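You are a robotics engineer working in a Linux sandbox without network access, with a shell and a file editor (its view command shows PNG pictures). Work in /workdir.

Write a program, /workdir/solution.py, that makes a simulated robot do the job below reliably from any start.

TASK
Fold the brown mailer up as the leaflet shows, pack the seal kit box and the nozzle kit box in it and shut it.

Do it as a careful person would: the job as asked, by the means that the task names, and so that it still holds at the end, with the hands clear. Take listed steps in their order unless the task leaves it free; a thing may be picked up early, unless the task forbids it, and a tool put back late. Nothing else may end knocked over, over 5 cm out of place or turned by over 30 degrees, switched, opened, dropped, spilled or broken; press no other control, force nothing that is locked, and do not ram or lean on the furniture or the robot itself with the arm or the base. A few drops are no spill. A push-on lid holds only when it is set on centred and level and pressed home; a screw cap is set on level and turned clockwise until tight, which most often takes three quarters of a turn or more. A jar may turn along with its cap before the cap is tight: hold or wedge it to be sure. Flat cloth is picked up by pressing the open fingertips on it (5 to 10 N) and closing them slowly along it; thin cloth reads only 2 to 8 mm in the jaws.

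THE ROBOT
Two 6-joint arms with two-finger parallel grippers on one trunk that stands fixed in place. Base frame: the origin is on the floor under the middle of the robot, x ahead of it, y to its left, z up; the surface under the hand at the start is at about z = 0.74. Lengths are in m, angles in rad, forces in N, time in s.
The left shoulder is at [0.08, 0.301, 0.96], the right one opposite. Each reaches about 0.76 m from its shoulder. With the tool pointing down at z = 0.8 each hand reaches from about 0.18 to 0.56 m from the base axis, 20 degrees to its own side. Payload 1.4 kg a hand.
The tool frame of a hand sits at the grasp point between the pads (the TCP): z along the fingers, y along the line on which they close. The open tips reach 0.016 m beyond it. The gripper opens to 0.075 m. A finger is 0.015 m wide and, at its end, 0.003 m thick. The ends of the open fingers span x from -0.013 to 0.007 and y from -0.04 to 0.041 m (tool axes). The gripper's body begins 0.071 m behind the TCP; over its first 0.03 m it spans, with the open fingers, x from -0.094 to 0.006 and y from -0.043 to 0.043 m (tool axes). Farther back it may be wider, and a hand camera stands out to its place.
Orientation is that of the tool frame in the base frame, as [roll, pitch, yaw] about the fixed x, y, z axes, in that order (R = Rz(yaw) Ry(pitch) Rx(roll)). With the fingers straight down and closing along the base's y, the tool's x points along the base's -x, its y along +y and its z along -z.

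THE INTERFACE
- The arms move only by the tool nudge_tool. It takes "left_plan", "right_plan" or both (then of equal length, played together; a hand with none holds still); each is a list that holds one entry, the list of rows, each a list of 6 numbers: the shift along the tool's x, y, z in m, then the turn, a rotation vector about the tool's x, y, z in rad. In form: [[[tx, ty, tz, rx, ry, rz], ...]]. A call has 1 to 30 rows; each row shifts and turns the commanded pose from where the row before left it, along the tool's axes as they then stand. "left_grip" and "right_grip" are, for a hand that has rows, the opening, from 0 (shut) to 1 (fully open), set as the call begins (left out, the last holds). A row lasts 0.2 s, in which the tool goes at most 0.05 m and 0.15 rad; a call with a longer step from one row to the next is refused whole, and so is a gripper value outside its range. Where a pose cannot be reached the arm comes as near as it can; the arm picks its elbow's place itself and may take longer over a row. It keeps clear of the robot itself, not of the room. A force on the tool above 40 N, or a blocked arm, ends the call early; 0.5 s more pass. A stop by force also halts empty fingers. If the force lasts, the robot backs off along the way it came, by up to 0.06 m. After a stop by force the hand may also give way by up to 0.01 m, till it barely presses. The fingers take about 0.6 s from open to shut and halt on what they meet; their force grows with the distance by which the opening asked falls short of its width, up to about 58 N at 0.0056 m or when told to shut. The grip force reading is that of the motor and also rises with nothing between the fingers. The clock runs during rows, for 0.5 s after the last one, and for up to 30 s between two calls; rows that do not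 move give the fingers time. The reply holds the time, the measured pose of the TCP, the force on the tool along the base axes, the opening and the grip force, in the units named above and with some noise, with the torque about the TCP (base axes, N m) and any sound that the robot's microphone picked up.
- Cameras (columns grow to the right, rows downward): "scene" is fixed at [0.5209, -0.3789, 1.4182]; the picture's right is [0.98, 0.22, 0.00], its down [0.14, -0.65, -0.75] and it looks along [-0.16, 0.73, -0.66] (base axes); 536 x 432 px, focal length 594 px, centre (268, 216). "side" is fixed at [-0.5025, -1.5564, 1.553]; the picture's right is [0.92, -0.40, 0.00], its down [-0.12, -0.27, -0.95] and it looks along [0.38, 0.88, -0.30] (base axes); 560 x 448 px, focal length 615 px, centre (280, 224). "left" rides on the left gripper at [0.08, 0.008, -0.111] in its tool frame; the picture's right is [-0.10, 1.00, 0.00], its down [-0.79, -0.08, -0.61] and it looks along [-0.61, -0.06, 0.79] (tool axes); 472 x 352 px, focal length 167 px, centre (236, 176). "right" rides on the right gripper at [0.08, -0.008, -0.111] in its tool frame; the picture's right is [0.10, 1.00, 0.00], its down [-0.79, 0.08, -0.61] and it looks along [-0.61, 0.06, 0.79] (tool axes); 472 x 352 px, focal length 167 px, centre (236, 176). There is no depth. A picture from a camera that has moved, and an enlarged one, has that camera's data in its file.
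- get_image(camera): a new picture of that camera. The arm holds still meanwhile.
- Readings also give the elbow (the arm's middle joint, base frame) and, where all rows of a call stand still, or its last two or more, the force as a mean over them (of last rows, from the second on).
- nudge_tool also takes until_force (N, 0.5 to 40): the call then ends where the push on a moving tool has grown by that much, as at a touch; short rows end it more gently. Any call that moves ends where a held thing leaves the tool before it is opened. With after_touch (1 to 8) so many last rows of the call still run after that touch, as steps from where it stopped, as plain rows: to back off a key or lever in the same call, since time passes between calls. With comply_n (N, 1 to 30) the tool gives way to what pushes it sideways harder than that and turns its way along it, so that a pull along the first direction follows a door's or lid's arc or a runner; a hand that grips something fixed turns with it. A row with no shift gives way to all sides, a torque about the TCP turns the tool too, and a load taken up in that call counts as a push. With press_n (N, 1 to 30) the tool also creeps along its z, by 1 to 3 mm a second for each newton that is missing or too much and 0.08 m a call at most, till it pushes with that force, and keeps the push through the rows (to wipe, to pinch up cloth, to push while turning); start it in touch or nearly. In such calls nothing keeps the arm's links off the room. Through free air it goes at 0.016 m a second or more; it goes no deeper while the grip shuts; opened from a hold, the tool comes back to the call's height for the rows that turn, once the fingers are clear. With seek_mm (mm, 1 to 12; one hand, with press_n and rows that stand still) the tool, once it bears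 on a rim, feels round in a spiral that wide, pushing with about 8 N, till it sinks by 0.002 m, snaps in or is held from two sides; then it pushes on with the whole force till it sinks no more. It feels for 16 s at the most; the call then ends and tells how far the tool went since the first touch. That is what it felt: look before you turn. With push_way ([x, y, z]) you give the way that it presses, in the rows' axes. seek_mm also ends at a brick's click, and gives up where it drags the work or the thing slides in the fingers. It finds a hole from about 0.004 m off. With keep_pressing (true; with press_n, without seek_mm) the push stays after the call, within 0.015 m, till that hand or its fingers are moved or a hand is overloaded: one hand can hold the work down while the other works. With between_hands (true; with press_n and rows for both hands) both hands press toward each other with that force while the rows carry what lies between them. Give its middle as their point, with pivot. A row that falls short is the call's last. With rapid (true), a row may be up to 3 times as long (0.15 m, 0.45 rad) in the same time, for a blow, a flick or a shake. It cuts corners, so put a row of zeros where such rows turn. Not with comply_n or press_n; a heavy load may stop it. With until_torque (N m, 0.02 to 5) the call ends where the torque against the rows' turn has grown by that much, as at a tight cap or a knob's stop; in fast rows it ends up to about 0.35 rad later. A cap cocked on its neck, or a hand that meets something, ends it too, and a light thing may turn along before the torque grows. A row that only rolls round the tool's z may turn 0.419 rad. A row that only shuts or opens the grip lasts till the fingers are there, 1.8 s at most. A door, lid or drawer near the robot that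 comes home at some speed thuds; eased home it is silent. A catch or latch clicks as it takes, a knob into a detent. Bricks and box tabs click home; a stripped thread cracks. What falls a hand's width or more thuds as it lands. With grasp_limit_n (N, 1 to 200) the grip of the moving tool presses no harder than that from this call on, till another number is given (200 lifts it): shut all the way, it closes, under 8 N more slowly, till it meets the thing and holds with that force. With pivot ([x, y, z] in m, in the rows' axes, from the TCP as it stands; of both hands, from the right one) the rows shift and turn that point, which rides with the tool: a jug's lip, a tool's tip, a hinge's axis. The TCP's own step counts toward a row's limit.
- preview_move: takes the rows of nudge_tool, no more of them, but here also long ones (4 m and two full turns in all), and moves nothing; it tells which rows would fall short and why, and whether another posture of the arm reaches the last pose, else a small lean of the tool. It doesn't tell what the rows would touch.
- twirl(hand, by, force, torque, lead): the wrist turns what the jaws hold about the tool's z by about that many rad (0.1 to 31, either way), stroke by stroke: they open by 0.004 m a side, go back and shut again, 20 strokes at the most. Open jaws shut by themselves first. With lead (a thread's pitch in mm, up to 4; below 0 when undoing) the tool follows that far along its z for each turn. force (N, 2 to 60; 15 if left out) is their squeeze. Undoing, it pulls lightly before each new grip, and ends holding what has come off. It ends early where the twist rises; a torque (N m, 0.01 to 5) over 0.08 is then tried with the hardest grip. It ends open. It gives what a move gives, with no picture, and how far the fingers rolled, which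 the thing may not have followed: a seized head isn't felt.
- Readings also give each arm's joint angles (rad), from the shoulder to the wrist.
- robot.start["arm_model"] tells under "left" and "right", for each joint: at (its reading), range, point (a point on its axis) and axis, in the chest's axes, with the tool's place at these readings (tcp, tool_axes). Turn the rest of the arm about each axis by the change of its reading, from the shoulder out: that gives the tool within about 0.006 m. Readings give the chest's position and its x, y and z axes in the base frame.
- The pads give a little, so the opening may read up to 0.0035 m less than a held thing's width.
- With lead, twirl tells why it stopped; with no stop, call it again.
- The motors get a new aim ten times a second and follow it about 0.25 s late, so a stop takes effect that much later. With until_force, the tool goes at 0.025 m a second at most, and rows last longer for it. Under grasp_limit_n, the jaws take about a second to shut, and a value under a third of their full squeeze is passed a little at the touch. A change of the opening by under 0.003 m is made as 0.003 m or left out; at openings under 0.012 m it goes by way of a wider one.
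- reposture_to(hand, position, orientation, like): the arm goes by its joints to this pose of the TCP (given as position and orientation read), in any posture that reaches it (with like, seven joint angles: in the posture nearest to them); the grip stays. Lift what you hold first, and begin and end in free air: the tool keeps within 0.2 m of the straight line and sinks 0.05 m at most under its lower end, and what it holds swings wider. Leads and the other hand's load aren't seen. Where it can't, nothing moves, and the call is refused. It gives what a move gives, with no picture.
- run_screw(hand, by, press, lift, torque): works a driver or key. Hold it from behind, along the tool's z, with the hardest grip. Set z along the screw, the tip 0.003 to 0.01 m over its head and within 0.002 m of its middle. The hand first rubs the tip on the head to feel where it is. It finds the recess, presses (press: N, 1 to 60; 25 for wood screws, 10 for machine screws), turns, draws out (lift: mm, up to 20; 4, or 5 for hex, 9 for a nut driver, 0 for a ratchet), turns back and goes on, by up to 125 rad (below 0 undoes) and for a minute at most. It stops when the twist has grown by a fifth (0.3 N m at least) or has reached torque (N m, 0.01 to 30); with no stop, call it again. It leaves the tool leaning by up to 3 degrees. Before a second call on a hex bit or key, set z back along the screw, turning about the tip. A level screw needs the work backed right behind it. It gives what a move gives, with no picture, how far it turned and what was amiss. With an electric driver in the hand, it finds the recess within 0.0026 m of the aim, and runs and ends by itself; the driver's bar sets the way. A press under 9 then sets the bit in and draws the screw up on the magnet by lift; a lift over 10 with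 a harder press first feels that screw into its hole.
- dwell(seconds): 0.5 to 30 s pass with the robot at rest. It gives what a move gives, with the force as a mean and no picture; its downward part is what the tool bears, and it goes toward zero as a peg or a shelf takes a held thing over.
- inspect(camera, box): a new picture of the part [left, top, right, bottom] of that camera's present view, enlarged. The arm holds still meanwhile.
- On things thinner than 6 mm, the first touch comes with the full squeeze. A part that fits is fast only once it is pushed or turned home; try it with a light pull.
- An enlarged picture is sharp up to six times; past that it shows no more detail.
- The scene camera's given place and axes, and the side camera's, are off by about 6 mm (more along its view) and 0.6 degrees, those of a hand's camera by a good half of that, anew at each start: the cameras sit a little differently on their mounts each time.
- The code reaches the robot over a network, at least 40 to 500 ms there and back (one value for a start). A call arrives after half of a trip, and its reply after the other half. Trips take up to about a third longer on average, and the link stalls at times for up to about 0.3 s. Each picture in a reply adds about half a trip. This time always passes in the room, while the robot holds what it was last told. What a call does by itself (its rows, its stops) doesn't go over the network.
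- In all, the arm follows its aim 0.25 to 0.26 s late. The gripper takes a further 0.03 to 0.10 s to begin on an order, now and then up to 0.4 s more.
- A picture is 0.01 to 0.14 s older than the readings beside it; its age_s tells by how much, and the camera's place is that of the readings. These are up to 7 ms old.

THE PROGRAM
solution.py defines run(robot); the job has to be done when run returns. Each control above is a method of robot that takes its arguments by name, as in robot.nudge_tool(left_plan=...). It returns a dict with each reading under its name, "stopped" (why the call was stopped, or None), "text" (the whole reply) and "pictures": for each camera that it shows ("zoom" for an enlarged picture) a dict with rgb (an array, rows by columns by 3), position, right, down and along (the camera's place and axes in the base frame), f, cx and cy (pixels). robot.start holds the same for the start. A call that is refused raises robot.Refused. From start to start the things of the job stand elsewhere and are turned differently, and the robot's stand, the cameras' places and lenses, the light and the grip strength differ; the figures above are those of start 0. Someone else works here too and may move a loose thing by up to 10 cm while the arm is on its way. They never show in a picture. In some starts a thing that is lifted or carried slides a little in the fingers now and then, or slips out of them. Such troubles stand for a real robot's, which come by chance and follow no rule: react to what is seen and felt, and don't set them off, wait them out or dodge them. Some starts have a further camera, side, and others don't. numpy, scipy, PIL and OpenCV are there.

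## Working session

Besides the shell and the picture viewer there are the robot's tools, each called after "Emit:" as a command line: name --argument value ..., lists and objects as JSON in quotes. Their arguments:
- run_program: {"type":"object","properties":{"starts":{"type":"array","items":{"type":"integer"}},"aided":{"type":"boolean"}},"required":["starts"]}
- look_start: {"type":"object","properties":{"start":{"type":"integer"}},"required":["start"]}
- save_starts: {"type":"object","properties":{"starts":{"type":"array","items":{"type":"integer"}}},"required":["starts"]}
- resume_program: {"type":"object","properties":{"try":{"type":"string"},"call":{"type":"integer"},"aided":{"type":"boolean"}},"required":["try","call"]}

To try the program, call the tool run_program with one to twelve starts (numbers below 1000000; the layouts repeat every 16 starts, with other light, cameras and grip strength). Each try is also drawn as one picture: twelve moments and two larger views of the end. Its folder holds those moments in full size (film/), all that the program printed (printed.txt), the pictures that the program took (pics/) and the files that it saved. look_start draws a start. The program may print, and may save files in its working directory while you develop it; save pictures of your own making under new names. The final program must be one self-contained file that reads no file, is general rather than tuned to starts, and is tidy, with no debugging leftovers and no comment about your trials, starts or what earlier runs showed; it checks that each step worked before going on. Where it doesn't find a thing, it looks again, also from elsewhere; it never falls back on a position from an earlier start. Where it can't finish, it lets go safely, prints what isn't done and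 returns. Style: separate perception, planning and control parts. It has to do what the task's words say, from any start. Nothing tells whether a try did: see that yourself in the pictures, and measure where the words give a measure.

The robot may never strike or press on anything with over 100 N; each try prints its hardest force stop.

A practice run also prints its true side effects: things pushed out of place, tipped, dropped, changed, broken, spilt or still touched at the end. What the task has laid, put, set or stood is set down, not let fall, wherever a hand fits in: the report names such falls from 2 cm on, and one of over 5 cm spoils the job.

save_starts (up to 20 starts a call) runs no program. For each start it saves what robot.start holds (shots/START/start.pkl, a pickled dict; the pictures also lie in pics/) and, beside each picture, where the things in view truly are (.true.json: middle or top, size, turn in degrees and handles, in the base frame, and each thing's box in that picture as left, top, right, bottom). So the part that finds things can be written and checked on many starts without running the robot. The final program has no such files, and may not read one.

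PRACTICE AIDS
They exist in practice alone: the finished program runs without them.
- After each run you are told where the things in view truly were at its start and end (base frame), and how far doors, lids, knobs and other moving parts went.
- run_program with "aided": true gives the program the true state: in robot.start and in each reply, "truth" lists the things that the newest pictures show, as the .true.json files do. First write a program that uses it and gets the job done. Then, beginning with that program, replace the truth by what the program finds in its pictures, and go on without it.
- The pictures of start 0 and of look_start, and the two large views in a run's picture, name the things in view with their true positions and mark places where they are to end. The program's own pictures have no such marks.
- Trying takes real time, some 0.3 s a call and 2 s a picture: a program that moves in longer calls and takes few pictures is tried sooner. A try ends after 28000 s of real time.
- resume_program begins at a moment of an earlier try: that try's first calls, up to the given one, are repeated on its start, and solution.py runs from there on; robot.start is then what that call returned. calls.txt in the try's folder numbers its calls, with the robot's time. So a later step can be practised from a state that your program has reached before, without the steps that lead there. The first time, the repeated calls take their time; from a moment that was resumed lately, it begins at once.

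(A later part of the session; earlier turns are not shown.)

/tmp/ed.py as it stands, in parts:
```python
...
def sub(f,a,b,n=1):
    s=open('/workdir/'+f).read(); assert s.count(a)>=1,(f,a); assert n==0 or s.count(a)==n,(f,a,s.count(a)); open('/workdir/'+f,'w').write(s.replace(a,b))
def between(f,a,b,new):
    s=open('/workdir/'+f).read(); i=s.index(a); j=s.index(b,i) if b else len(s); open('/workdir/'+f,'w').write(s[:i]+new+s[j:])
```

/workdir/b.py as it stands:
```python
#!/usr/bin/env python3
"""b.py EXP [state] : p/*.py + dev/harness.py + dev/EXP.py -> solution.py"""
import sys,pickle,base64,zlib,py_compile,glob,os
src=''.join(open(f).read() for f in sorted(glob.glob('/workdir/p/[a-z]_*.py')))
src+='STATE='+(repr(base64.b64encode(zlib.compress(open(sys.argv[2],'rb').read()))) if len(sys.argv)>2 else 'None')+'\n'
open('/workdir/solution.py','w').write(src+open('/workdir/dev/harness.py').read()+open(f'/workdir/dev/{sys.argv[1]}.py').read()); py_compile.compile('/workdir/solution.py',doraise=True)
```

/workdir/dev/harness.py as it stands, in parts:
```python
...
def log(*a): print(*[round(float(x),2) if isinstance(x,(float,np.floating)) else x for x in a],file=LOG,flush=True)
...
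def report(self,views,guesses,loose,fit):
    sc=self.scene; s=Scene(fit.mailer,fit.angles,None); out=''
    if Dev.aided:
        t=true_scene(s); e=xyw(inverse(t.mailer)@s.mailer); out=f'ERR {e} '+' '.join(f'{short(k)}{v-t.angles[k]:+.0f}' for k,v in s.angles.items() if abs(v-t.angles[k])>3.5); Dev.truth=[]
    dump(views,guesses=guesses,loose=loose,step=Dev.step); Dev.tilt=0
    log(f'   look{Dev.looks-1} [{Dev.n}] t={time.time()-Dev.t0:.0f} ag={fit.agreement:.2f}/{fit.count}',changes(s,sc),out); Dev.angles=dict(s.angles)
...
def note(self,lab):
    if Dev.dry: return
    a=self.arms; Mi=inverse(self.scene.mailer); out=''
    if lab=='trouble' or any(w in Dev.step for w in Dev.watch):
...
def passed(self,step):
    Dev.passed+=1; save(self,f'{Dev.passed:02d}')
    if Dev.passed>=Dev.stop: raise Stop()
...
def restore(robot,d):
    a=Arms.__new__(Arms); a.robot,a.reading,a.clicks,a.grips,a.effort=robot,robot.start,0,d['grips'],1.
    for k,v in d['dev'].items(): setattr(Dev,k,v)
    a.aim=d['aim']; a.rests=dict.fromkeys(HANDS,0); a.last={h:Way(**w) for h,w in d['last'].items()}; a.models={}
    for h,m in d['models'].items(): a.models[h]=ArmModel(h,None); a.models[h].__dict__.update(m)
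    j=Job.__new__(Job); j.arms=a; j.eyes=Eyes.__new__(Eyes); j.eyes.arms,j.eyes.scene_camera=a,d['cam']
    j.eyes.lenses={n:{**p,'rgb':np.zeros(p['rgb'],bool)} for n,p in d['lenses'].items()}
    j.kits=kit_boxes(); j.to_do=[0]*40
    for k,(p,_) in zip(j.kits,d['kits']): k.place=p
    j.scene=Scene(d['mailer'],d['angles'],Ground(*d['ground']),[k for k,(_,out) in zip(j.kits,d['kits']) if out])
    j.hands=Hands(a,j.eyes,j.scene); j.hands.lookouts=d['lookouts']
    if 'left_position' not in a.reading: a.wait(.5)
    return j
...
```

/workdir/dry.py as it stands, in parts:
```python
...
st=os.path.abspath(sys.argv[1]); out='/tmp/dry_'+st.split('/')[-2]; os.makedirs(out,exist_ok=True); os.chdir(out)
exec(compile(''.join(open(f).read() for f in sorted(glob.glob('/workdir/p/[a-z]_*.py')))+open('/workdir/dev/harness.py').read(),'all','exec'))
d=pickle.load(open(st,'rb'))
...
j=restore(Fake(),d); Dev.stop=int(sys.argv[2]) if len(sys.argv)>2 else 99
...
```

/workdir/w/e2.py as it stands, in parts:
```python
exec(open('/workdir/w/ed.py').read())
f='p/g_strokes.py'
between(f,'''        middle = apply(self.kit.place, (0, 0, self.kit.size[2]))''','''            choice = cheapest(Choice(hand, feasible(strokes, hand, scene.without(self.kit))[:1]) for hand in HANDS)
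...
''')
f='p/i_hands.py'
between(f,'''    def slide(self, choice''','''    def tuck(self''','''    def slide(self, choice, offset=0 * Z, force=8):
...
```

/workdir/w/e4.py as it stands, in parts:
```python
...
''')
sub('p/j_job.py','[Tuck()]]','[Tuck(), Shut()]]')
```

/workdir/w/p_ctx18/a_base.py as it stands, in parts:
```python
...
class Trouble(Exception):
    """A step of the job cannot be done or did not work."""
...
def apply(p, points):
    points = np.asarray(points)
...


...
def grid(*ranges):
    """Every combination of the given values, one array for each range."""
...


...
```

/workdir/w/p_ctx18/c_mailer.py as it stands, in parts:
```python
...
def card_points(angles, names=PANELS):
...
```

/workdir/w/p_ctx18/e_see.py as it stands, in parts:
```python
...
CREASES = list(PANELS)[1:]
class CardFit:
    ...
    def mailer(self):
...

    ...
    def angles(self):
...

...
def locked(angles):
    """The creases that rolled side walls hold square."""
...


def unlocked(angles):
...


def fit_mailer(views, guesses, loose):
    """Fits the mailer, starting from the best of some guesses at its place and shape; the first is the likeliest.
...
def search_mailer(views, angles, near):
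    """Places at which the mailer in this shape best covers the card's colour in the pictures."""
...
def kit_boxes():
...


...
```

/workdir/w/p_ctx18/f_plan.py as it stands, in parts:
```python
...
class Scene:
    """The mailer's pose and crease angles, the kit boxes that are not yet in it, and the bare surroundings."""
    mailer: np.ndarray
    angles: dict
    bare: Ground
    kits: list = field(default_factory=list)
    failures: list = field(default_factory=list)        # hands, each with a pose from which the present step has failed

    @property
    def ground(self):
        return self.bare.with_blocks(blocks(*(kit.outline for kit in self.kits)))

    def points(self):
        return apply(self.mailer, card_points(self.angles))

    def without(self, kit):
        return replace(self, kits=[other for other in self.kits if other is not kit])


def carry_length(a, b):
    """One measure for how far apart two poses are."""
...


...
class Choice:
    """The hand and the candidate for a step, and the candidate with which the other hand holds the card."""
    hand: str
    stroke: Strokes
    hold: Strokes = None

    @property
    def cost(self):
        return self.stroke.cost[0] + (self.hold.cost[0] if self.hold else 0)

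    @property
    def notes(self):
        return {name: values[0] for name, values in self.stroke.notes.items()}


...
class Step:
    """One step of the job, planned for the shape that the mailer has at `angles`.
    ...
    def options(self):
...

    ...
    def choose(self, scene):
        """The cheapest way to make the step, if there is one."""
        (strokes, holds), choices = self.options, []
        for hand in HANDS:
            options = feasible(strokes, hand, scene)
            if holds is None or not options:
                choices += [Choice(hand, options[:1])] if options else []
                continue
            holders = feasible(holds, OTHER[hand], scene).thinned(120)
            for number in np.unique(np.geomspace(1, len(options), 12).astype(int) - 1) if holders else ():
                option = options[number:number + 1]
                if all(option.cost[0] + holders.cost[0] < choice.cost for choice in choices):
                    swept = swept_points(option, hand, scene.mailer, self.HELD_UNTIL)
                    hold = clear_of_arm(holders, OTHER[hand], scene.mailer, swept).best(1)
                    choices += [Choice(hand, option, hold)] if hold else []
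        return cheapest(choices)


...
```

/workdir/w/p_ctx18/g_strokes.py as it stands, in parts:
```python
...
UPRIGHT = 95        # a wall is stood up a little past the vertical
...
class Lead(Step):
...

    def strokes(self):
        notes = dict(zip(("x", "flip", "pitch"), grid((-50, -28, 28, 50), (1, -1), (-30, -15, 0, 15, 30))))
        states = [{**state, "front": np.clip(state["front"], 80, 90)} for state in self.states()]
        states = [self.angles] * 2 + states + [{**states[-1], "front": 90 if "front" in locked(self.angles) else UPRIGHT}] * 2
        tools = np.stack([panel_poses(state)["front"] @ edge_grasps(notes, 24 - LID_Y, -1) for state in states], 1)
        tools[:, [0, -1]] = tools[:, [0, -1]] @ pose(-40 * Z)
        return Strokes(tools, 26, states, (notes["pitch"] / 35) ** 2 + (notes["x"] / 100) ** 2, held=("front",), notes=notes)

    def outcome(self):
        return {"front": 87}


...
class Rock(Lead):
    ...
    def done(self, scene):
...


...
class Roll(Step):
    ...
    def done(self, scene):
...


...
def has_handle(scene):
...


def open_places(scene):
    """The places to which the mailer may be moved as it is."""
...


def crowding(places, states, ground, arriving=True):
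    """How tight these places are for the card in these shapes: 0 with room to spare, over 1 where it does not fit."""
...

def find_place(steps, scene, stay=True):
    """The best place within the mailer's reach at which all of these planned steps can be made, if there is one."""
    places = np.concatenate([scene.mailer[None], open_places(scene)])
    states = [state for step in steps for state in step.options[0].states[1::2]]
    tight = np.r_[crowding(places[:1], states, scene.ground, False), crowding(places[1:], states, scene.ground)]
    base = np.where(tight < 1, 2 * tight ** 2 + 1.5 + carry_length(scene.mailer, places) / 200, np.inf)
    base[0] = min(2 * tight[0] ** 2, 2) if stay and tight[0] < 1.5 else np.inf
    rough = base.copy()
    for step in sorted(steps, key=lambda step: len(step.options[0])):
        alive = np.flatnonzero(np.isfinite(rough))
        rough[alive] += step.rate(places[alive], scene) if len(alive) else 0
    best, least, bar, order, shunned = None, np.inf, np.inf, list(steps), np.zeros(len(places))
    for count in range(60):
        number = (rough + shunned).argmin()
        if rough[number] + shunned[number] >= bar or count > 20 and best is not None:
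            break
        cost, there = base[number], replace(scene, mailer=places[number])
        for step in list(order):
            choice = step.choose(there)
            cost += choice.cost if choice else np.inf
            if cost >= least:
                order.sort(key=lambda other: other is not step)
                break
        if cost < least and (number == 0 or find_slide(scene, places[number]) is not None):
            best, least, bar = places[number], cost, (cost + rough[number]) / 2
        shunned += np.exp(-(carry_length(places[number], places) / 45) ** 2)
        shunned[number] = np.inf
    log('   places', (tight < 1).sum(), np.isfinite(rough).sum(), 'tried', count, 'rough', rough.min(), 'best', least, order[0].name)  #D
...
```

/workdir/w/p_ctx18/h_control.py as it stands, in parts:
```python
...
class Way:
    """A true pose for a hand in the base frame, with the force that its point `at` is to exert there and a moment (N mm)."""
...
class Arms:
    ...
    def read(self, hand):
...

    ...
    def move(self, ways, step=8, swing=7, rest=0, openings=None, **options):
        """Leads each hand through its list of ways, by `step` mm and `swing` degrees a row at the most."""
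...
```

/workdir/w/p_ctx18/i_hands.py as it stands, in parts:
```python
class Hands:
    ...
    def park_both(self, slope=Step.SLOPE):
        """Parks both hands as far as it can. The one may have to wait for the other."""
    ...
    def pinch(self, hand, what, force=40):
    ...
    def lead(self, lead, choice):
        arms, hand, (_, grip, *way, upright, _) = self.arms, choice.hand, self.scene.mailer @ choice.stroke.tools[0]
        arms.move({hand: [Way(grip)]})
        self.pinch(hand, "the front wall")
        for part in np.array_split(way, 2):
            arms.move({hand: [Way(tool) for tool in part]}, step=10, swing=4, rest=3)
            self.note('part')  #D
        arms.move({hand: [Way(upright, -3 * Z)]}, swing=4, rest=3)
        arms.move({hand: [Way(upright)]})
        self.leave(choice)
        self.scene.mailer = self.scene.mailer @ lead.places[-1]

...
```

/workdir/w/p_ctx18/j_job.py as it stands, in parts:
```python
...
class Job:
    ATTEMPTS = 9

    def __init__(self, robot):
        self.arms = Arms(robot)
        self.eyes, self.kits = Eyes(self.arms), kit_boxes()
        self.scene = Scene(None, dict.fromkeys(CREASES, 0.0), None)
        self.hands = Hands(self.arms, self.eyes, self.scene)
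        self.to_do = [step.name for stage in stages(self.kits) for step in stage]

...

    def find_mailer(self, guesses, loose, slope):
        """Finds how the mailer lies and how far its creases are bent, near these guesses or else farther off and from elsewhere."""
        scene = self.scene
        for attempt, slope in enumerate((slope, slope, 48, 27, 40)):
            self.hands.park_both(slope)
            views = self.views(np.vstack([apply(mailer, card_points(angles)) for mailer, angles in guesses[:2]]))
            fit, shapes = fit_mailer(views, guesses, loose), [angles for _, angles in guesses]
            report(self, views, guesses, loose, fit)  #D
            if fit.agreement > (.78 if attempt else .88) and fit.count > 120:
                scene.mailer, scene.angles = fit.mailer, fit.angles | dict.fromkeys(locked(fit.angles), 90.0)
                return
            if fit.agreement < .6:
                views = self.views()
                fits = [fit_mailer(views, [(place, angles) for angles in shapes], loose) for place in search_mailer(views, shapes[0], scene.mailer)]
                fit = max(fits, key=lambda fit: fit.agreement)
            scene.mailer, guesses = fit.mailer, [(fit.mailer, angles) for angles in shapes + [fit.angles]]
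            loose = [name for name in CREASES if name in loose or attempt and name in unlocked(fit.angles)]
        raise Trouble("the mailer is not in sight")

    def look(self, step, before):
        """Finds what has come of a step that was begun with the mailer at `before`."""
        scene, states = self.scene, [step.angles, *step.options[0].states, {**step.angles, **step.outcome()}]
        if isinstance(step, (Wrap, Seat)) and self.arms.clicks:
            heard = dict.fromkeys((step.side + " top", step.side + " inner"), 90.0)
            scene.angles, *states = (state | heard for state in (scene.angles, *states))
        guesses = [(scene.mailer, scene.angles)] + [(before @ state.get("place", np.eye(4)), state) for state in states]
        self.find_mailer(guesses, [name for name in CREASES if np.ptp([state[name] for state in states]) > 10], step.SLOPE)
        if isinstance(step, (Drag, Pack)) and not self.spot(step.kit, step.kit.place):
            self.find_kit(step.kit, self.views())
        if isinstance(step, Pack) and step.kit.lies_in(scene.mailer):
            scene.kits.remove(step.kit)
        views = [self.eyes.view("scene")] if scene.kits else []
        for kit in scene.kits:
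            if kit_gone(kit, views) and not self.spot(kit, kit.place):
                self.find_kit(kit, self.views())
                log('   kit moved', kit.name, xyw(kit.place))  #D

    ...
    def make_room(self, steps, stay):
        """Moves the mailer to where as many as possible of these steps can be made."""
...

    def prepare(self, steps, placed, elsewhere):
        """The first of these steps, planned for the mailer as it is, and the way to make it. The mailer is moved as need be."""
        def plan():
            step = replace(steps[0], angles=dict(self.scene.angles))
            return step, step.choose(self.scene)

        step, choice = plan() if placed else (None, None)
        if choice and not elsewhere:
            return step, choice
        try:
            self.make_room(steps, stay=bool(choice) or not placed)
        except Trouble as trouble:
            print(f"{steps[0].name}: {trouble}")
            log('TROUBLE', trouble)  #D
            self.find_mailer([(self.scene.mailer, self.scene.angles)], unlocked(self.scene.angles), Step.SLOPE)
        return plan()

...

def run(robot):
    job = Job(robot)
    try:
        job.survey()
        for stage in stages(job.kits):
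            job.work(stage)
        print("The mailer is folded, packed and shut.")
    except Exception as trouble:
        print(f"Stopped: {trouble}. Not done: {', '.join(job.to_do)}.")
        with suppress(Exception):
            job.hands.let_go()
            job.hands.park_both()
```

```bash
cd /workdir && cat > w/e1.py <<'E'
exec(open('/workdir/w/ed.py').read())
sub('p/f_plan.py','''    hold: Strokes = None

    @property
    def cost(self):''','''    hold: Strokes = None
    among: int = 100        # how many candidates this hand had to choose from

    @property
    def cost(self):''')
sub('p/f_plan.py','choices += [Choice(hand, options[:1])] if options else []','choices += [Choice(hand, options[:1], None, len(options))] if options else []')
sub('p/f_plan.py','choices += [Choice(hand, option, hold)] if hold else []','choices += [Choice(hand, option, hold, len(options))] if hold else []')
between('p/g_strokes.py','''def find_place(steps, scene, stay=True):''','''    rough = base.copy()''','''def find_place(steps, scene, stay=True):
    """The best place within the mailer's reach at which all of these planned steps can be made, if there is one.

    The mailer never arrives exactly, so a place is the better the more ways it leaves for each step.
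    """
    places = open_places(scene)
    places = np.concatenate([scene.mailer[None], places[carry_length(scene.mailer, places) > 25]])
    states = [state for step in steps for state in step.options[0].states[1::2]]
    tight = np.r_[crowding(places[:1], states, scene.ground, has_handle(scene)), crowding(places[1:], states, scene.ground)]
    base = np.where(tight < 1, 2 * tight ** 2 + 1.5 + carry_length(scene.mailer, places) / 200, np.inf)
    base[0] = min(2 * tight[0] ** 2, 5 if has_handle(scene) else 2) if stay and tight[0] < 1.5 else np.inf
''')
sub('p/g_strokes.py','cost += choice.cost if choice else np.inf','cost += choice.cost + 6 / choice.among if choice else np.inf')
sub('p/g_strokes.py','''    def strokes(self):
        notes = dict(zip(("x", "flip", "pitch"), grid((-50, -28, 28, 50), (1, -1), (-30, -15, 0, 15, 30))))''','''    @property
    def last_bend(self):
        """How the front wall is stood at the end. Until its ears are folded it leans outward, or they would jam on the sides."""
        return 90 if "front" in locked(self.angles) else UPRIGHT if self.angles["left front ear"] > 45 else 71

    def strokes(self):
        notes = dict(zip(("x", "flip", "pitch"), grid((-50, -28, 28, 50), (1, -1), (-30, -15, 0, 15, 30))))''')
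sub('p/g_strokes.py','''"front": 90 if "front" in locked(self.angles) else UPRIGHT}] * 2''','''"front": self.last_bend}] * 2''')
sub('p/g_strokes.py','''        return {"front": 87}
''','''        return {"front": np.clip(self.last_bend, 78, 87)}
''')
sub('p/i_hands.py','''        self.pinch(hand, "the front wall")''','''        self.pinch(hand, "the front wall", 200)''')
sub('p/i_hands.py','''        arms.move({hand: [Way(upright, -3 * Z)]}, swing=4, rest=3)
''','''        arms.move({hand: [Way(upright, -3 * Z)]}, swing=4, rest=4, grasp_limit_n=8)      # a wall that has slid in the fingers slides back
        self.note('eased')  #D
''')
between('p/j_job.py','''    def find_mailer(self, guesses, loose, slope):''','''    def look(self, step, before):''','''    def find_mailer(self, guesses, loose, slope):
        """Finds how the mailer lies and how far its creases are bent, near these guesses or else farther off and from elsewhere.

        A mailer that shows only roughly from everywhere is taken to have come to rest on something.
        """
        scene, fits = self.scene, []
        for attempt, slope in enumerate((slope, slope, 48, 27, 40)):
            self.hands.park_both(slope)
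            views = self.views(np.vstack([apply(mailer, card_points(angles)) for mailer, angles in guesses[:2]]))
            fit, shapes = fit_mailer(views, guesses, loose), [angles for _, angles in guesses]
            report(self, views, guesses, loose, fit)  #D
            self.lies_flat = fit.agreement > (.78 if attempt else .88) and fit.count > 120
            if self.lies_flat:
                break
            fits.append(fit)
            if fit.agreement < .6:
                views = self.views()
                fit = max((fit_mailer(views, [(place, angles) for angles in shapes], loose) for place in search_mailer(views, shapes[0], scene.mailer)),
                          key=lambda fit: fit.agreement)
            scene.mailer, guesses = fit.mailer, [(fit.mailer, angles) for angles in shapes + [fit.angles]]
            loose = [name for name in CREASES if name in loose or attempt and name in unlocked(fit.angles)]
        else:
            fit = max(fits, key=lambda fit: round(fit.agreement, 1) * (fit.count > 120))
            log('   ASKEW', fit.agreement)  #D
            if fit.agreement < .6 or fit.count <= 120:
                raise Trouble("the mailer is not in sight")
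        scene.mailer, scene.angles = fit.mailer, fit.angles | dict.fromkeys(locked(fit.angles), 90.0)

''')
between('p/j_job.py','''    def prepare(self, steps, placed, elsewhere):''','''def run(robot):''','''    def prepare(self, steps, review):
        """The first of these steps, planned for the mailer as it is, and the way to make it.

        The mailer's place is reviewed if asked, if the step cannot be made there, or if the mailer has strayed from it.
        """
        def plan():
            step = replace(steps[0], angles=dict(self.scene.angles))
            return step, step.choose(self.scene) if self.lies_flat else None

        step, choice = plan()
        if choice and not review and carry_length(self.placed, self.scene.mailer) < 25:
            return step, choice
        try:
            self.make_room(steps, stay=bool(choice))
        except Trouble as trouble:
            print(f"{steps[0].name}: {trouble}")
            log('TROUBLE', trouble)  #D
            self.find_mailer([(self.scene.mailer, self.scene.angles)], unlocked(self.scene.angles), Step.SLOPE)
        self.placed, self.lies_flat = self.scene.mailer, True
        return plan()

    def work(self, stage):
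        """Makes each step of a stage, as often as it takes till it is seen to be done."""
        scene, fresh = self.scene, True
        for number, step in enumerate(stage):
            made, scene.failures, self.arms.effort = step.SHOWS, [], 1.0
            for attempt in itertools.count():
                if made and step.done(scene):
                    break
                if attempt == self.ATTEMPTS:
                    raise Trouble(f"{step.name} did not work")
                (step, choice), fresh = self.prepare(stage[number:], fresh or attempt % 3 == 2), False
                if choice:
                    made = self.attempt(step, choice) or step.SHOWS
            self.to_do.pop(0)
            self.passed(step)  #D


''')
sub('p/j_job.py','''        self.to_do = [step.name''','''        self.placed, self.lies_flat = None, True        # where the mailer was put for the work in hand, and whether it lies well
        self.to_do = [step.name''')
sub('dev/harness.py','j.kits=kit_boxes(); j.to_do=[0]*40','j.kits=kit_boxes(); j.to_do=[0]*40; j.placed,j.lies_flat=None,True')
E
python3 w/e1.py; cat w/ed.py; grep -n "def between" -A6 w/ed.py | head -1; python3 w/rolls.py 091 | tail -40; cat dry.py | head -60; cat dryall.sh
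```

```text
import re
def sub(f,a,b,n=1):
    s=open('/workdir/'+f).read(); assert s.count(a)>=1,(f,a); assert n==0 or s.count(a)==n,(f,a,s.count(a)); open('/workdir/'+f,'w').write(s.replace(a,b))
def between(f,a,b,new):
    s=open('/workdir/'+f).read(); i=s.index(a); j=s.index(b,i) if b else len(s); open('/workdir/'+f,'w').write(s[:i]+new+s[j:])
4:def between(f,a,b,new):
64 fL s-60 p0 l51: 0(67>49) X =9 | fL s40 p15 l51: 9(65>59) 30(62>49) 43(50>2) =84 | tL s-35 p-0 l51: 0(68>48) 16(61>52) 37(54>41) =84
65 fR s40 p-0 l51: 0(69>66) 14(68>57) 32(61>48) 45(48>3) =83 | tR s35 p10 l51: 0(68>58) 17(67>50) 37(58>43) 54(43>3) =85
66 fL s-40 p-15 l51: 0(67>50) X =11 | fL s40 p10 l51: 11(66>58) 31(49>3) =82 | tL s-35 p-0 l51: 0(71>48) 16(64>52) 37(57>43) =82
67 fR s40 p-0 l51: 0(67>49) X =4 | fR s-40 p-15 l51: 4(68>46) X =8 | fR s60 p5 l51: 8(66>58) 18(64>57) 35(48>3) =81 | tR s35 p0 l51: 0(67>42) X =12 | tR s-35 p10 l51: 12(70>51) 35(58>47) 51(46>9) =80
68 fL s-40 p-15 l51: 0(68>49) X =12 | fL s40 p5 l51: 12(64>58) 31(62>50) 44(47>3) =84 | tL s-35 p-0 l51: 0(64>44) X =11 | tL s-35 p-5 l51: 11(71>35) 34(63>51) 51(41>18) =74
69 fR s60 p-15 l51: 0(63>59) 14(65>58) 32(62>50) 45(40>3) =83 | tR s35 p0 l51: 0(68>40) X =13 | tR s-35 p10 l51: 13(67>52) 35(55>45) 52(18>4) =81
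70 fR s40 p-30 l39: 0(62>59) 14(67>59) 25(63>56) 32(62>15) =76 | tR s35 p5 l51: 0(68>41) X =9 | tR s-35 p20 l51: 9(70>52) 32(54>46) 49(46>10) =81
72 fR s40 p-10 l51: 0(69>47) X =12 | fR s-40 p-20 l51: 40N r5 | fR s60 p-10 l51: 12(64>58) 31(60>50) 44(40>3) =80 | tR s35 p10 l51: 0(69>44) X =11 | tR s-35 p20 l51: 11(67>52) 34(58>42) =84
73 fR s40 p-25 l45: 0(65>62) 14(70>58) 29(54>2) 38(48>3) =81 | tR s35 p10 l51: 0(70>41) X =13 | tR s-35 p25 l51: 13(69>52) 35(58>47) 52(40>6) =80
75 fR s40 p-30 l51: 0(66>48) X =7 | fR s-40 p-25 l45: 7(65>60) 18(67>58) 31(52>2) 40(41>3) =81 | tR s35 p5 l51: 0(68>41) X =8 | tR s-35 p20 l51: 8(70>24) 32(64>52) 49(54>44) =56 | tR s-35 p15 l51: 56(40>2) =85
77 fR s60 p-15 l51: 0(71>61) 14(70>57) 32(45>3) =83 | tR s35 p15 l51: 0(69>42) X =6 | tR s-35 p30 l51: 6(65>52) 20(59>52) 39(53>38) =84
79 fR s40 p-35 l45: 0(61>48) X | fR s-40 p-25 l39: 0(62>59) 14(62>58) 25(64>55) 32(29>3) =75 | tR s35 p5 l51: 0(71>43) X | tR s-35 p20 l51: 0(73>41) X | tR s35 p25 l51: 0(71>43) X | tR s35 p-5 l51: 0(71>43) X =8 | tR s-35 p15 l51: 8(71>52) 21(57>51) 40(49>2) =81
#!/usr/bin/env python3
"""dry.py STATE [stop]: kinematic dry run of the whole job from a saved state; the card does what is planned"""
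import sys,pickle,os,glob
st=os.path.abspath(sys.argv[1]); out='/tmp/dry_'+st.split('/')[-2]; os.makedirs(out,exist_ok=True); os.chdir(out)
exec(compile(''.join(open(f).read() for f in sorted(glob.glob('/workdir/p/[a-z]_*.py')))+open('/workdir/dev/harness.py').read(),'all','exec'))
d=pickle.load(open(st,'rb'))
class Fake:
    class Refused(Exception): pass
    def __init__(s):
        s.c={h:d['aim'][h]@pose(-16*Z) for h in HANDS}; s.w={h:w/1000 for h,w in d['w'].items()}; s.start=s.rep()
    def rep(s):
        r={'stopped':None,'text':'time'}
        for h in HANDS: r.update({h+'_position':place_of(s.c[h])/1000,h+'_orientation':Rotation.from_matrix(s.c[h][:3,:3]).as_euler('xyz'),h+'_gripper_width':s.w[h]})
        return r
    def nudge_tool(s,**k):
        for h in HANDS:
            if h+'_grip' in k:
                s.w[h]=k[h+'_grip']*.075
                if k[h+'_grip']==0: s.w[h]=.045 if k.get('grasp_limit_n')==20 else .002 if k.get('grasp_limit_n')==40 or 'back wall' in Dev.step else 0
                if k.get("grasp_limit_n")==9 and s.w[h]>.04: s.w[h]=.06
            for row in k.get(h+'_plan',[[]])[0]: s.c[h]=s.c[h]@pose(np.array(row[:3])*1000,from_rotvec(row[3:]))
        return s.rep()
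    def __getattr__(s,n): return lambda **k: s.rep()
give=lambda *a:np.zeros(6)
def pinch(self,hand,what,force=40): self.arms.grip(hand,3)
Hands.pinch=pinch
Job.check=lambda *a:None
Job.find_mailer=lambda self,*a:self.hands.park_both()
Job.spot=lambda *a:True
kit_gone=lambda *a:False
Eyes.view=lambda *a:None
Dev.dry=True
j=restore(Fake(),d); Dev.stop=int(sys.argv[2]) if len(sys.argv)>2 else 99
try: whole(j)
except Stop: pass
except Trouble as e: log('ABORT',e)
except Exception: log('ABORT',traceback.format_exc()[-1200:])
log('calls',Dev.n,'took',time.time()-Dev.t0)
print(''.join(l for l in open('log.txt') if 'saved' not in l))
#!/bin/bash
# dryall.sh STATES...: dry runs, two at a time; results in /tmp/dry_*/log.txt
export OMP_NUM_THREADS=1 OPENBLAS_NUM_THREADS=1
printf '%s\n' "$@" | xargs -P2 -I{} sh -c './dry.py {} >/dev/null 2>&1'
```

```bash
cd /workdir && sed -i 's/ATTEMPTS = 9/ATTEMPTS = 12/' p/j_job.py && export OMP_NUM_THREADS=1 && (timeout 550 ./dry.py runs/091_start73/14.st 17 > /tmp/d1.txt 2>&1 & timeout 550 ./dry.py runs/091_start68/04.st 12 > /tmp/d2.txt 2>&1; wait); cut -c1-170 /tmp/d1.txt /tmp/d2.txt; cat dev/all.py
```

```text
   places 4592 716 tried 21 rough 5.2 best 7.06 rolling in the right side wall
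MOVE [410.1 -67.3 -75.2] [ 460. -140. -110.]
STEP moving the mailer right 0.1 x=-28.0 flip=1.0 pitch=0.0
STEP rolling in the right side wall right 4.2 y=-12.0 flip=1.0 pitch=-25.0 steep=0.0
STEP locking the right side wall right 0.1 at=[2.6 2.3 0. ]
calls 659 took 23.36

   places 2004 1471 tried 2 rough 3.95 best 4.16 creasing the back wall
MOVE [303.8 265.4 -48.6] [ 380.  220. -130.]
STEP moving the mailer left 0.9 x=28.0 flip=-1.0 pitch=0.0
STEP creasing the back wall right 1.3 spot=[ 60. 104.] follow=0.4
   places 1750 42 tried 15 rough 18.23 best 40.6 rolling in the left side wall
MOVE [ 380.  220. -130.] [ 360.  200. -100.]
STEP moving the mailer left 0.1 x=28.0 flip=1.0 pitch=0.0
STEP folding the left back ear left 1.8 spot=[-122.   70.] follow=0.2
STEP folding the right back ear right 1.8 spot=[122.  70.] follow=0.4
STEP folding the right front ear right 1.0 spot=[122. -70.] follow=0.0
STEP folding the left front ear left 1.7 spot=[-122.  -63.] follow=0.0
STEP raising the left side wall left 0.4 x=28.0 flip=-1.0 pitch=15.0
STEP raising the right side wall right 1.2 x=-28.0 flip=1.0 pitch=-30.0
STEP standing the back wall upright left 1.0 x=-119.0 flip=-1.0 pitch=-45.0
calls 397 took 75.4

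def main(j):
    Dev.watch=("drawing","creasing"); whole(j)
```

```bash
cd /workdir && sed -i 's/Dev.watch=("drawing","creasing")/Dev.watch=("drawing",)/' dev/all.py && ./b.py all
```

```text
(no output)
```

Emit:
run_program --starts '[71,74,76,78,82,83,84,85,86,89,93,95]' --aided true

```text
start 71: the program ran to its end; ended at 1671 s after 816 calls; force stops 0; side effects: head leaflet tipped; head leaflet on the floor; head leaflet was pushed out of place; head leaflet was dropped, not set down; picture: runs/093_start71/film.png
truly, at the start (base frame, m): brown mailer middle [0.437, -0.087, 0.741], turned -167.0 degrees; seal kit box middle [0.572, 0.108, 0.75], turned -121.0 degrees; brown mailer inside top [0.438, -0.091, 0.743], turned -167.0 degrees; nozzle kit box middle [0.241, -0.266, 0.75], turned -27.0 degrees; brown mailer right lid wing middle [0.376, -0.269, 0.741], turned to 0.0 degrees (shut 90.0, open 0.0); brown mailer right back ear middle [0.35, -0.19, 0.741], turned to 0.0 degrees (shut 90.0, open 0.0); brown mailer lid middle [0.474, -0.247, 0.741], turned to -0.0 degrees (shut 90.0, open 0.0); port cap middle [0.176, -0.35, 0.751], turned -135.0 degrees; inlet valve middle [0.217, -0.405, 0.753], turned -135.0 degrees; brown mailer right wall top middle [0.286, -0.121, 0.741], turned to -0.0 degrees (shut 90.0, open 0.0); brown mailer right outer wall middle [0.32, -0.114, 0.741], turned to -0.0 degrees (shut 90.0, open 0.0); brown mailer back wall middle [0.455, -0.168, 0.741], turned to -0.0 degrees (shut 90.0, open 0.0); brown mailer tuck flap middle [0.491, -0.323, 0.741], turned to -0.0 degrees (shut 90.0, open 0.0); brown mailer right inner wall middle [0.253, -0.129, 0.741], turned to -0.0 degrees (shut 90.0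, open 0.0); inlet valve middle [0.26, -0.448, 0.753], turned -110.0 degrees; inlet valve middle [0.302, -0.49, 0.753], turned -85.0 degrees
truly, at the end (base frame, m): brown mailer middle [0.384, -0.15, 0.741], turned -61.0 degrees; seal kit box middle [0.38, -0.145, 0.753], turned 119.0 degrees; brown mailer inside top [0.387, -0.148, 0.743], turned -61.0 degrees; nozzle kit box middle [0.383, -0.153, 0.773], turned -60.0 degrees; inlet valve middle [0.302, -0.49, 0.753], turned -85.0 degrees; inlet valve middle [0.26, -0.448, 0.753], turned -110.0 degrees; inlet valve middle [0.217, -0.405, 0.753], turned -135.0 degrees; port cap middle [0.176, -0.35, 0.751], turned -135.0 degrees; brown mailer right front ear middle [0.399, -0.238, 0.772], turned to 89.4 degrees (shut 90.0, open 0.0); brown mailer right wall top middle [0.425, -0.224, 0.805], turned to 88.2 degrees (shut 90.0, open 0.0); brown mailer right outer wall middle [0.426, -0.227, 0.773], turned to 89.6 degrees (shut 90.0, open 0.0); brown mailer right inner wall middle [0.423, -0.221, 0.774], turned to 91.1 degrees (shut 90.0, open 0.0); brown mailer right lid wing middle [0.421, -0.215, 0.779], turned to 94.0 degrees (shut 90.0, open 0.0); brown mailer right back ear middle [0.45, -0.21, 0.771], turned to 89.5 degrees (shut 90.0, open 0.0); leaflet middle [0.717, -0.395, 0.873], turned -133.0 degrees; brown mailer left back ear middle [0.367, -0.062, 0.771], turned to 89.5 degrees (shut 90.0, open 0.0)
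truly, parts that move: brown mailer right lid wing turns from 90 (shut) to 0 (open) degrees: 0 at the start, -0.5 to 157.7 on the way, 94 at the end; brown mailer right back ear turns from 90 (shut) to 0 (open) degrees: 0 at the start, -19.3 to 159.1 on the way, 89.5 at the end; brown mailer lid turns from 90 (shut) to 0 (open) degrees: -0 at the start, -1.1 to 91.5 on the way, 91.5 at the end; brown mailer right wall top turns from 90 (shut) to 0 (open) degrees: -0 at the start, -0.1 to 99 on the way, 88.2 at the end; brown mailer right outer wall turns from 90 (shut) to 0 (open) degrees: -0 at the start, -0.2 to 90.5 on the way, 89.6 at the end; brown mailer back wall turns from 90 (shut) to 0 (open) degrees: -0 at the start, -0.1 to 144.9 on the way, 91.2 at the end; brown mailer tuck flap turns from 90 (shut) to 0 (open) degrees: -0 at the start, -34.6 to 142.8 on the way, 88.1 at the end; brown mailer right inner wall turns from 90 (shut) to 0 (open) degrees: -0 at the start, -0.1 to 108.9 on the way, 91.1 at the end
raising the front flap: the front flap did not come up

start 74: the program ran to its end; ended at 1723 s after 798 calls; force stops 0; side effects: none; picture: runs/093_start74/film.png
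truly, at the start (base frame, m): brown mailer middle [0.394, -0.023, 0.741], turned -138.0 degrees; seal kit box middle [0.716, 0.03, 0.75], turned -102.0 degrees; brown mailer inside top [0.397, -0.026, 0.743], turned -138.0 degrees; nozzle kit box middle [0.362, -0.282, 0.75], turned 109.0 degrees; leaflet middle [0.375, -0.627, 0.873], turned -135.0 degrees; inlet valve middle [0.302, -0.419, 0.753], turned -85.0 degrees; inlet valve middle [0.26, -0.377, 0.753], turned -110.0 degrees; inlet valve middle [0.217, -0.334, 0.753], turned -135.0 degrees; port cap middle [0.176, -0.279, 0.751], turned -135.0 degrees; outlet valve middle [0.012, -0.54, 0.753], turned -135.0 degrees; port cap middle [-0.043, -0.499, 0.751], turned -135.0 degrees; brown mailer right lid wing middle [0.43, -0.212, 0.741], turned to 0.0 degrees (shut 90.0, open 0.0); brown mailer right inner wall middle [0.254, -0.149, 0.741], turned to -0.0 degrees (shut 90.0, open 0.0); brown mailer left front ear middle [0.42, 0.11, 0.741], turned to -0.0 degrees (shut 90.0, open 0.0); brown mailer right back ear middle [0.369, -0.155, 0.741], turned to 0.0 degrees (shut 90.0, open 0.0); brown mailer right wall top middle [0.279, -0.126, 0.741], turned to -0.0 degrees (shut 90.0, open 0.0)
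truly, at the end (base frame, m): brown mailer middle [0.284, -0.091, 0.741], turned -82.0 degrees; seal kit box middle [0.281, -0.091, 0.753], turned 97.0 degrees; nozzle kit box middle [0.284, -0.087, 0.773], turned -82.0 degrees; inlet valve middle [0.302, -0.419, 0.753], turned -85.0 degrees; leaflet middle [0.375, -0.627, 0.873], turned -135.0 degrees; inlet valve middle [0.26, -0.377, 0.753], turned -110.0 degrees; inlet valve middle [0.217, -0.334, 0.753], turned -135.0 degrees; outlet valve middle [0.012, -0.54, 0.753], turned -135.0 degrees; port cap middle [0.176, -0.279, 0.751], turned -135.0 degrees; port cap middle [-0.043, -0.499, 0.751], turned -135.0 degrees; brown mailer right wall top middle [0.296, -0.175, 0.804], turned to 92.9 degrees (shut 90.0, open 0.0); brown mailer right front ear middle [0.267, -0.179, 0.772], turned to 89.5 degrees (shut 90.0, open 0.0); brown mailer left back ear middle [0.301, -0.003, 0.771], turned to 89.5 degrees (shut 90.0, open 0.0); brown mailer left wall top middle [0.273, -0.006, 0.804], turned to 91.6 degrees (shut 90.0, open 0.0); brown mailer left outer wall middle [0.272, -0.003, 0.773], turned to 89.6 degrees (shut 90.0, open 0.0); brown mailer right outer wall middle [0.297, -0.178, 0.773], turned to 89.6 degrees (shut 90.0, open 0.0)
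truly, parts that move: brown mailer right lid wing turns from 90 (shut) to 0 (open) degrees: 0 at the start, 0 to 155.1 on the way, 92.4 at the end; brown mailer right inner wall turns from 90 (shut) to 0 (open) degrees: -0 at the start, -0 to 109 on the way, 86.5 at the end; brown mailer left front ear turns from 90 (shut) to 0 (open) degrees: -0 at the start, -21.9 to 162.7 on the way, 89.5 at the end; brown mailer right back ear turns from 90 (shut) to 0 (open) degrees: 0 at the start, -23.5 to 151.2 on the way, 89.4 at the end; brown mailer right wall top turns from 90 (shut) to 0 (open) degrees: -0 at the start, -0 to 99 on the way, 92.9 at the end; brown mailer tuck flap turns from 90 (shut) to 0 (open) degrees: -0 at the start, -38.3 to 135.4 on the way, 88.1 at the end; brown mailer lid turns from 90 (shut) to 0 (open) degrees: -0 at the start, -0.1 to 91.5 on the way, 91.5 at the end; brown mailer right outer wall turns from 90 (shut) to 0 (open) degrees: -0 at the start, -0.3 to 90.4 on the way, 89.6 at the end
raising the front flap: the front flap did not come up

start 76: the program ran to its end; ended at 1744 s after 868 calls; force stops 0; side effects: none; picture: runs/093_start76/film.png
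truly, at the start (base frame, m): brown mailer middle [0.365, -0.034, 0.741], turned -156.0 degrees; seal kit box middle [0.655, 0.134, 0.75], turned -140.0 degrees; brown mailer inside top [0.367, -0.038, 0.743], turned -156.0 degrees; nozzle kit box middle [0.353, -0.342, 0.75], turned 102.0 degrees; leaflet middle [0.375, -0.627, 0.873], turned -135.0 degrees; inlet valve middle [0.302, -0.419, 0.753], turned -85.0 degrees; inlet valve middle [0.26, -0.377, 0.753], turned -110.0 degrees; inlet valve middle [0.217, -0.334, 0.753], turned -135.0 degrees; outlet valve middle [0.097, -0.624, 0.753], turned -85.0 degrees; outlet valve middle [0.054, -0.582, 0.753], turned -110.0 degrees; port cap middle [0.176, -0.279, 0.751], turned -135.0 degrees; brown mailer right lid wing middle [0.342, -0.225, 0.741], turned to 0.0 degrees (shut 90.0, open 0.0); brown mailer tuck flap middle [0.465, -0.255, 0.741], turned to -0.0 degrees (shut 90.0, open 0.0); brown mailer right back ear middle [0.301, -0.153, 0.741], turned to 0.0 degrees (shut 90.0, open 0.0); brown mailer lid middle [0.433, -0.184, 0.741], turned to -0.0 degrees (shut 90.0, open 0.0)
truly, at the end (base frame, m): brown mailer middle [0.363, -0.027, 0.741], turned -79.0 degrees; seal kit box middle [0.355, -0.025, 0.753], turned 101.0 degrees; brown mailer inside top [0.367, -0.026, 0.743], turned -79.0 degrees; nozzle kit box middle [0.357, -0.032, 0.773], turned -79.0 degrees; inlet valve middle [0.302, -0.419, 0.753], turned -85.0 degrees; inlet valve middle [0.26, -0.377, 0.753], turned -110.0 degrees; leaflet middle [0.375, -0.627, 0.873], turned -135.0 degrees; inlet valve middle [0.217, -0.334, 0.753], turned -135.0 degrees; port cap middle [0.176, -0.279, 0.751], turned -135.0 degrees; outlet valve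 middle [0.097, -0.624, 0.753], turned -85.0 degrees; brown mailer left outer wall middle [0.346, 0.06, 0.773], turned to 89.6 degrees (shut 90.0, open 0.0); brown mailer left wall top middle [0.347, 0.057, 0.805], turned to 87.9 degrees (shut 90.0, open 0.0); brown mailer left front ear middle [0.318, 0.051, 0.772], turned to 89.4 degrees (shut 90.0, open 0.0); brown mailer left inner wall middle [0.347, 0.053, 0.774], turned to 91.5 degrees (shut 90.0, open 0.0); brown mailer left back ear middle [0.374, 0.062, 0.771], turned to 89.5 degrees (shut 90.0, open 0.0); brown mailer left lid wing middle [0.35, 0.047, 0.779], turned to 94.6 degrees (shut 90.0, open 0.0)
truly, parts that move: brown mailer right lid wing turns from 90 (shut) to 0 (open) degrees: 0 at the start, 0 to 154.3 on the way, 91.9 at the end; brown mailer tuck flap turns from 90 (shut) to 0 (open) degrees: -0 at the start, -38.9 to 141.5 on the way, 88.1 at the end; brown mailer right back ear turns from 90 (shut) to 0 (open) degrees: 0 at the start, -22.3 to 157.7 on the way, 89.4 at the end; brown mailer lid turns from 90 (shut) to 0 (open) degrees: -0 at the start, -0.3 to 91.5 on the way, 91.5 at the end; brown mailer front wall turns from 90 (shut) to 0 (open) degrees: 0 at the start, 0 to 148.2 on the way, 89.2 at the end; brown mailer right front ear turns from 90 (shut) to 0 (open) degrees: -0 at the start, -27.8 to 156.6 on the way, 89.4 at the end; brown mailer right outer wall turns from 90 (shut) to 0 (open) degrees: -0 at the start, -0.1 to 90.5 on the way, 89.6 at the end; brown mailer left front ear turns from 90 (shut) to 0 (open) degrees: -0 at the start, -27.8 to 161.6 on the way, 89.4 at the end
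raising the front flap: the front flap did not come up
raising the tuck flap: the tuck flap did not come up

start 78: the program ran to its end; ended at 221 s after 107 calls; force stops 0; side effects: none; picture: runs/093_start78/film.png
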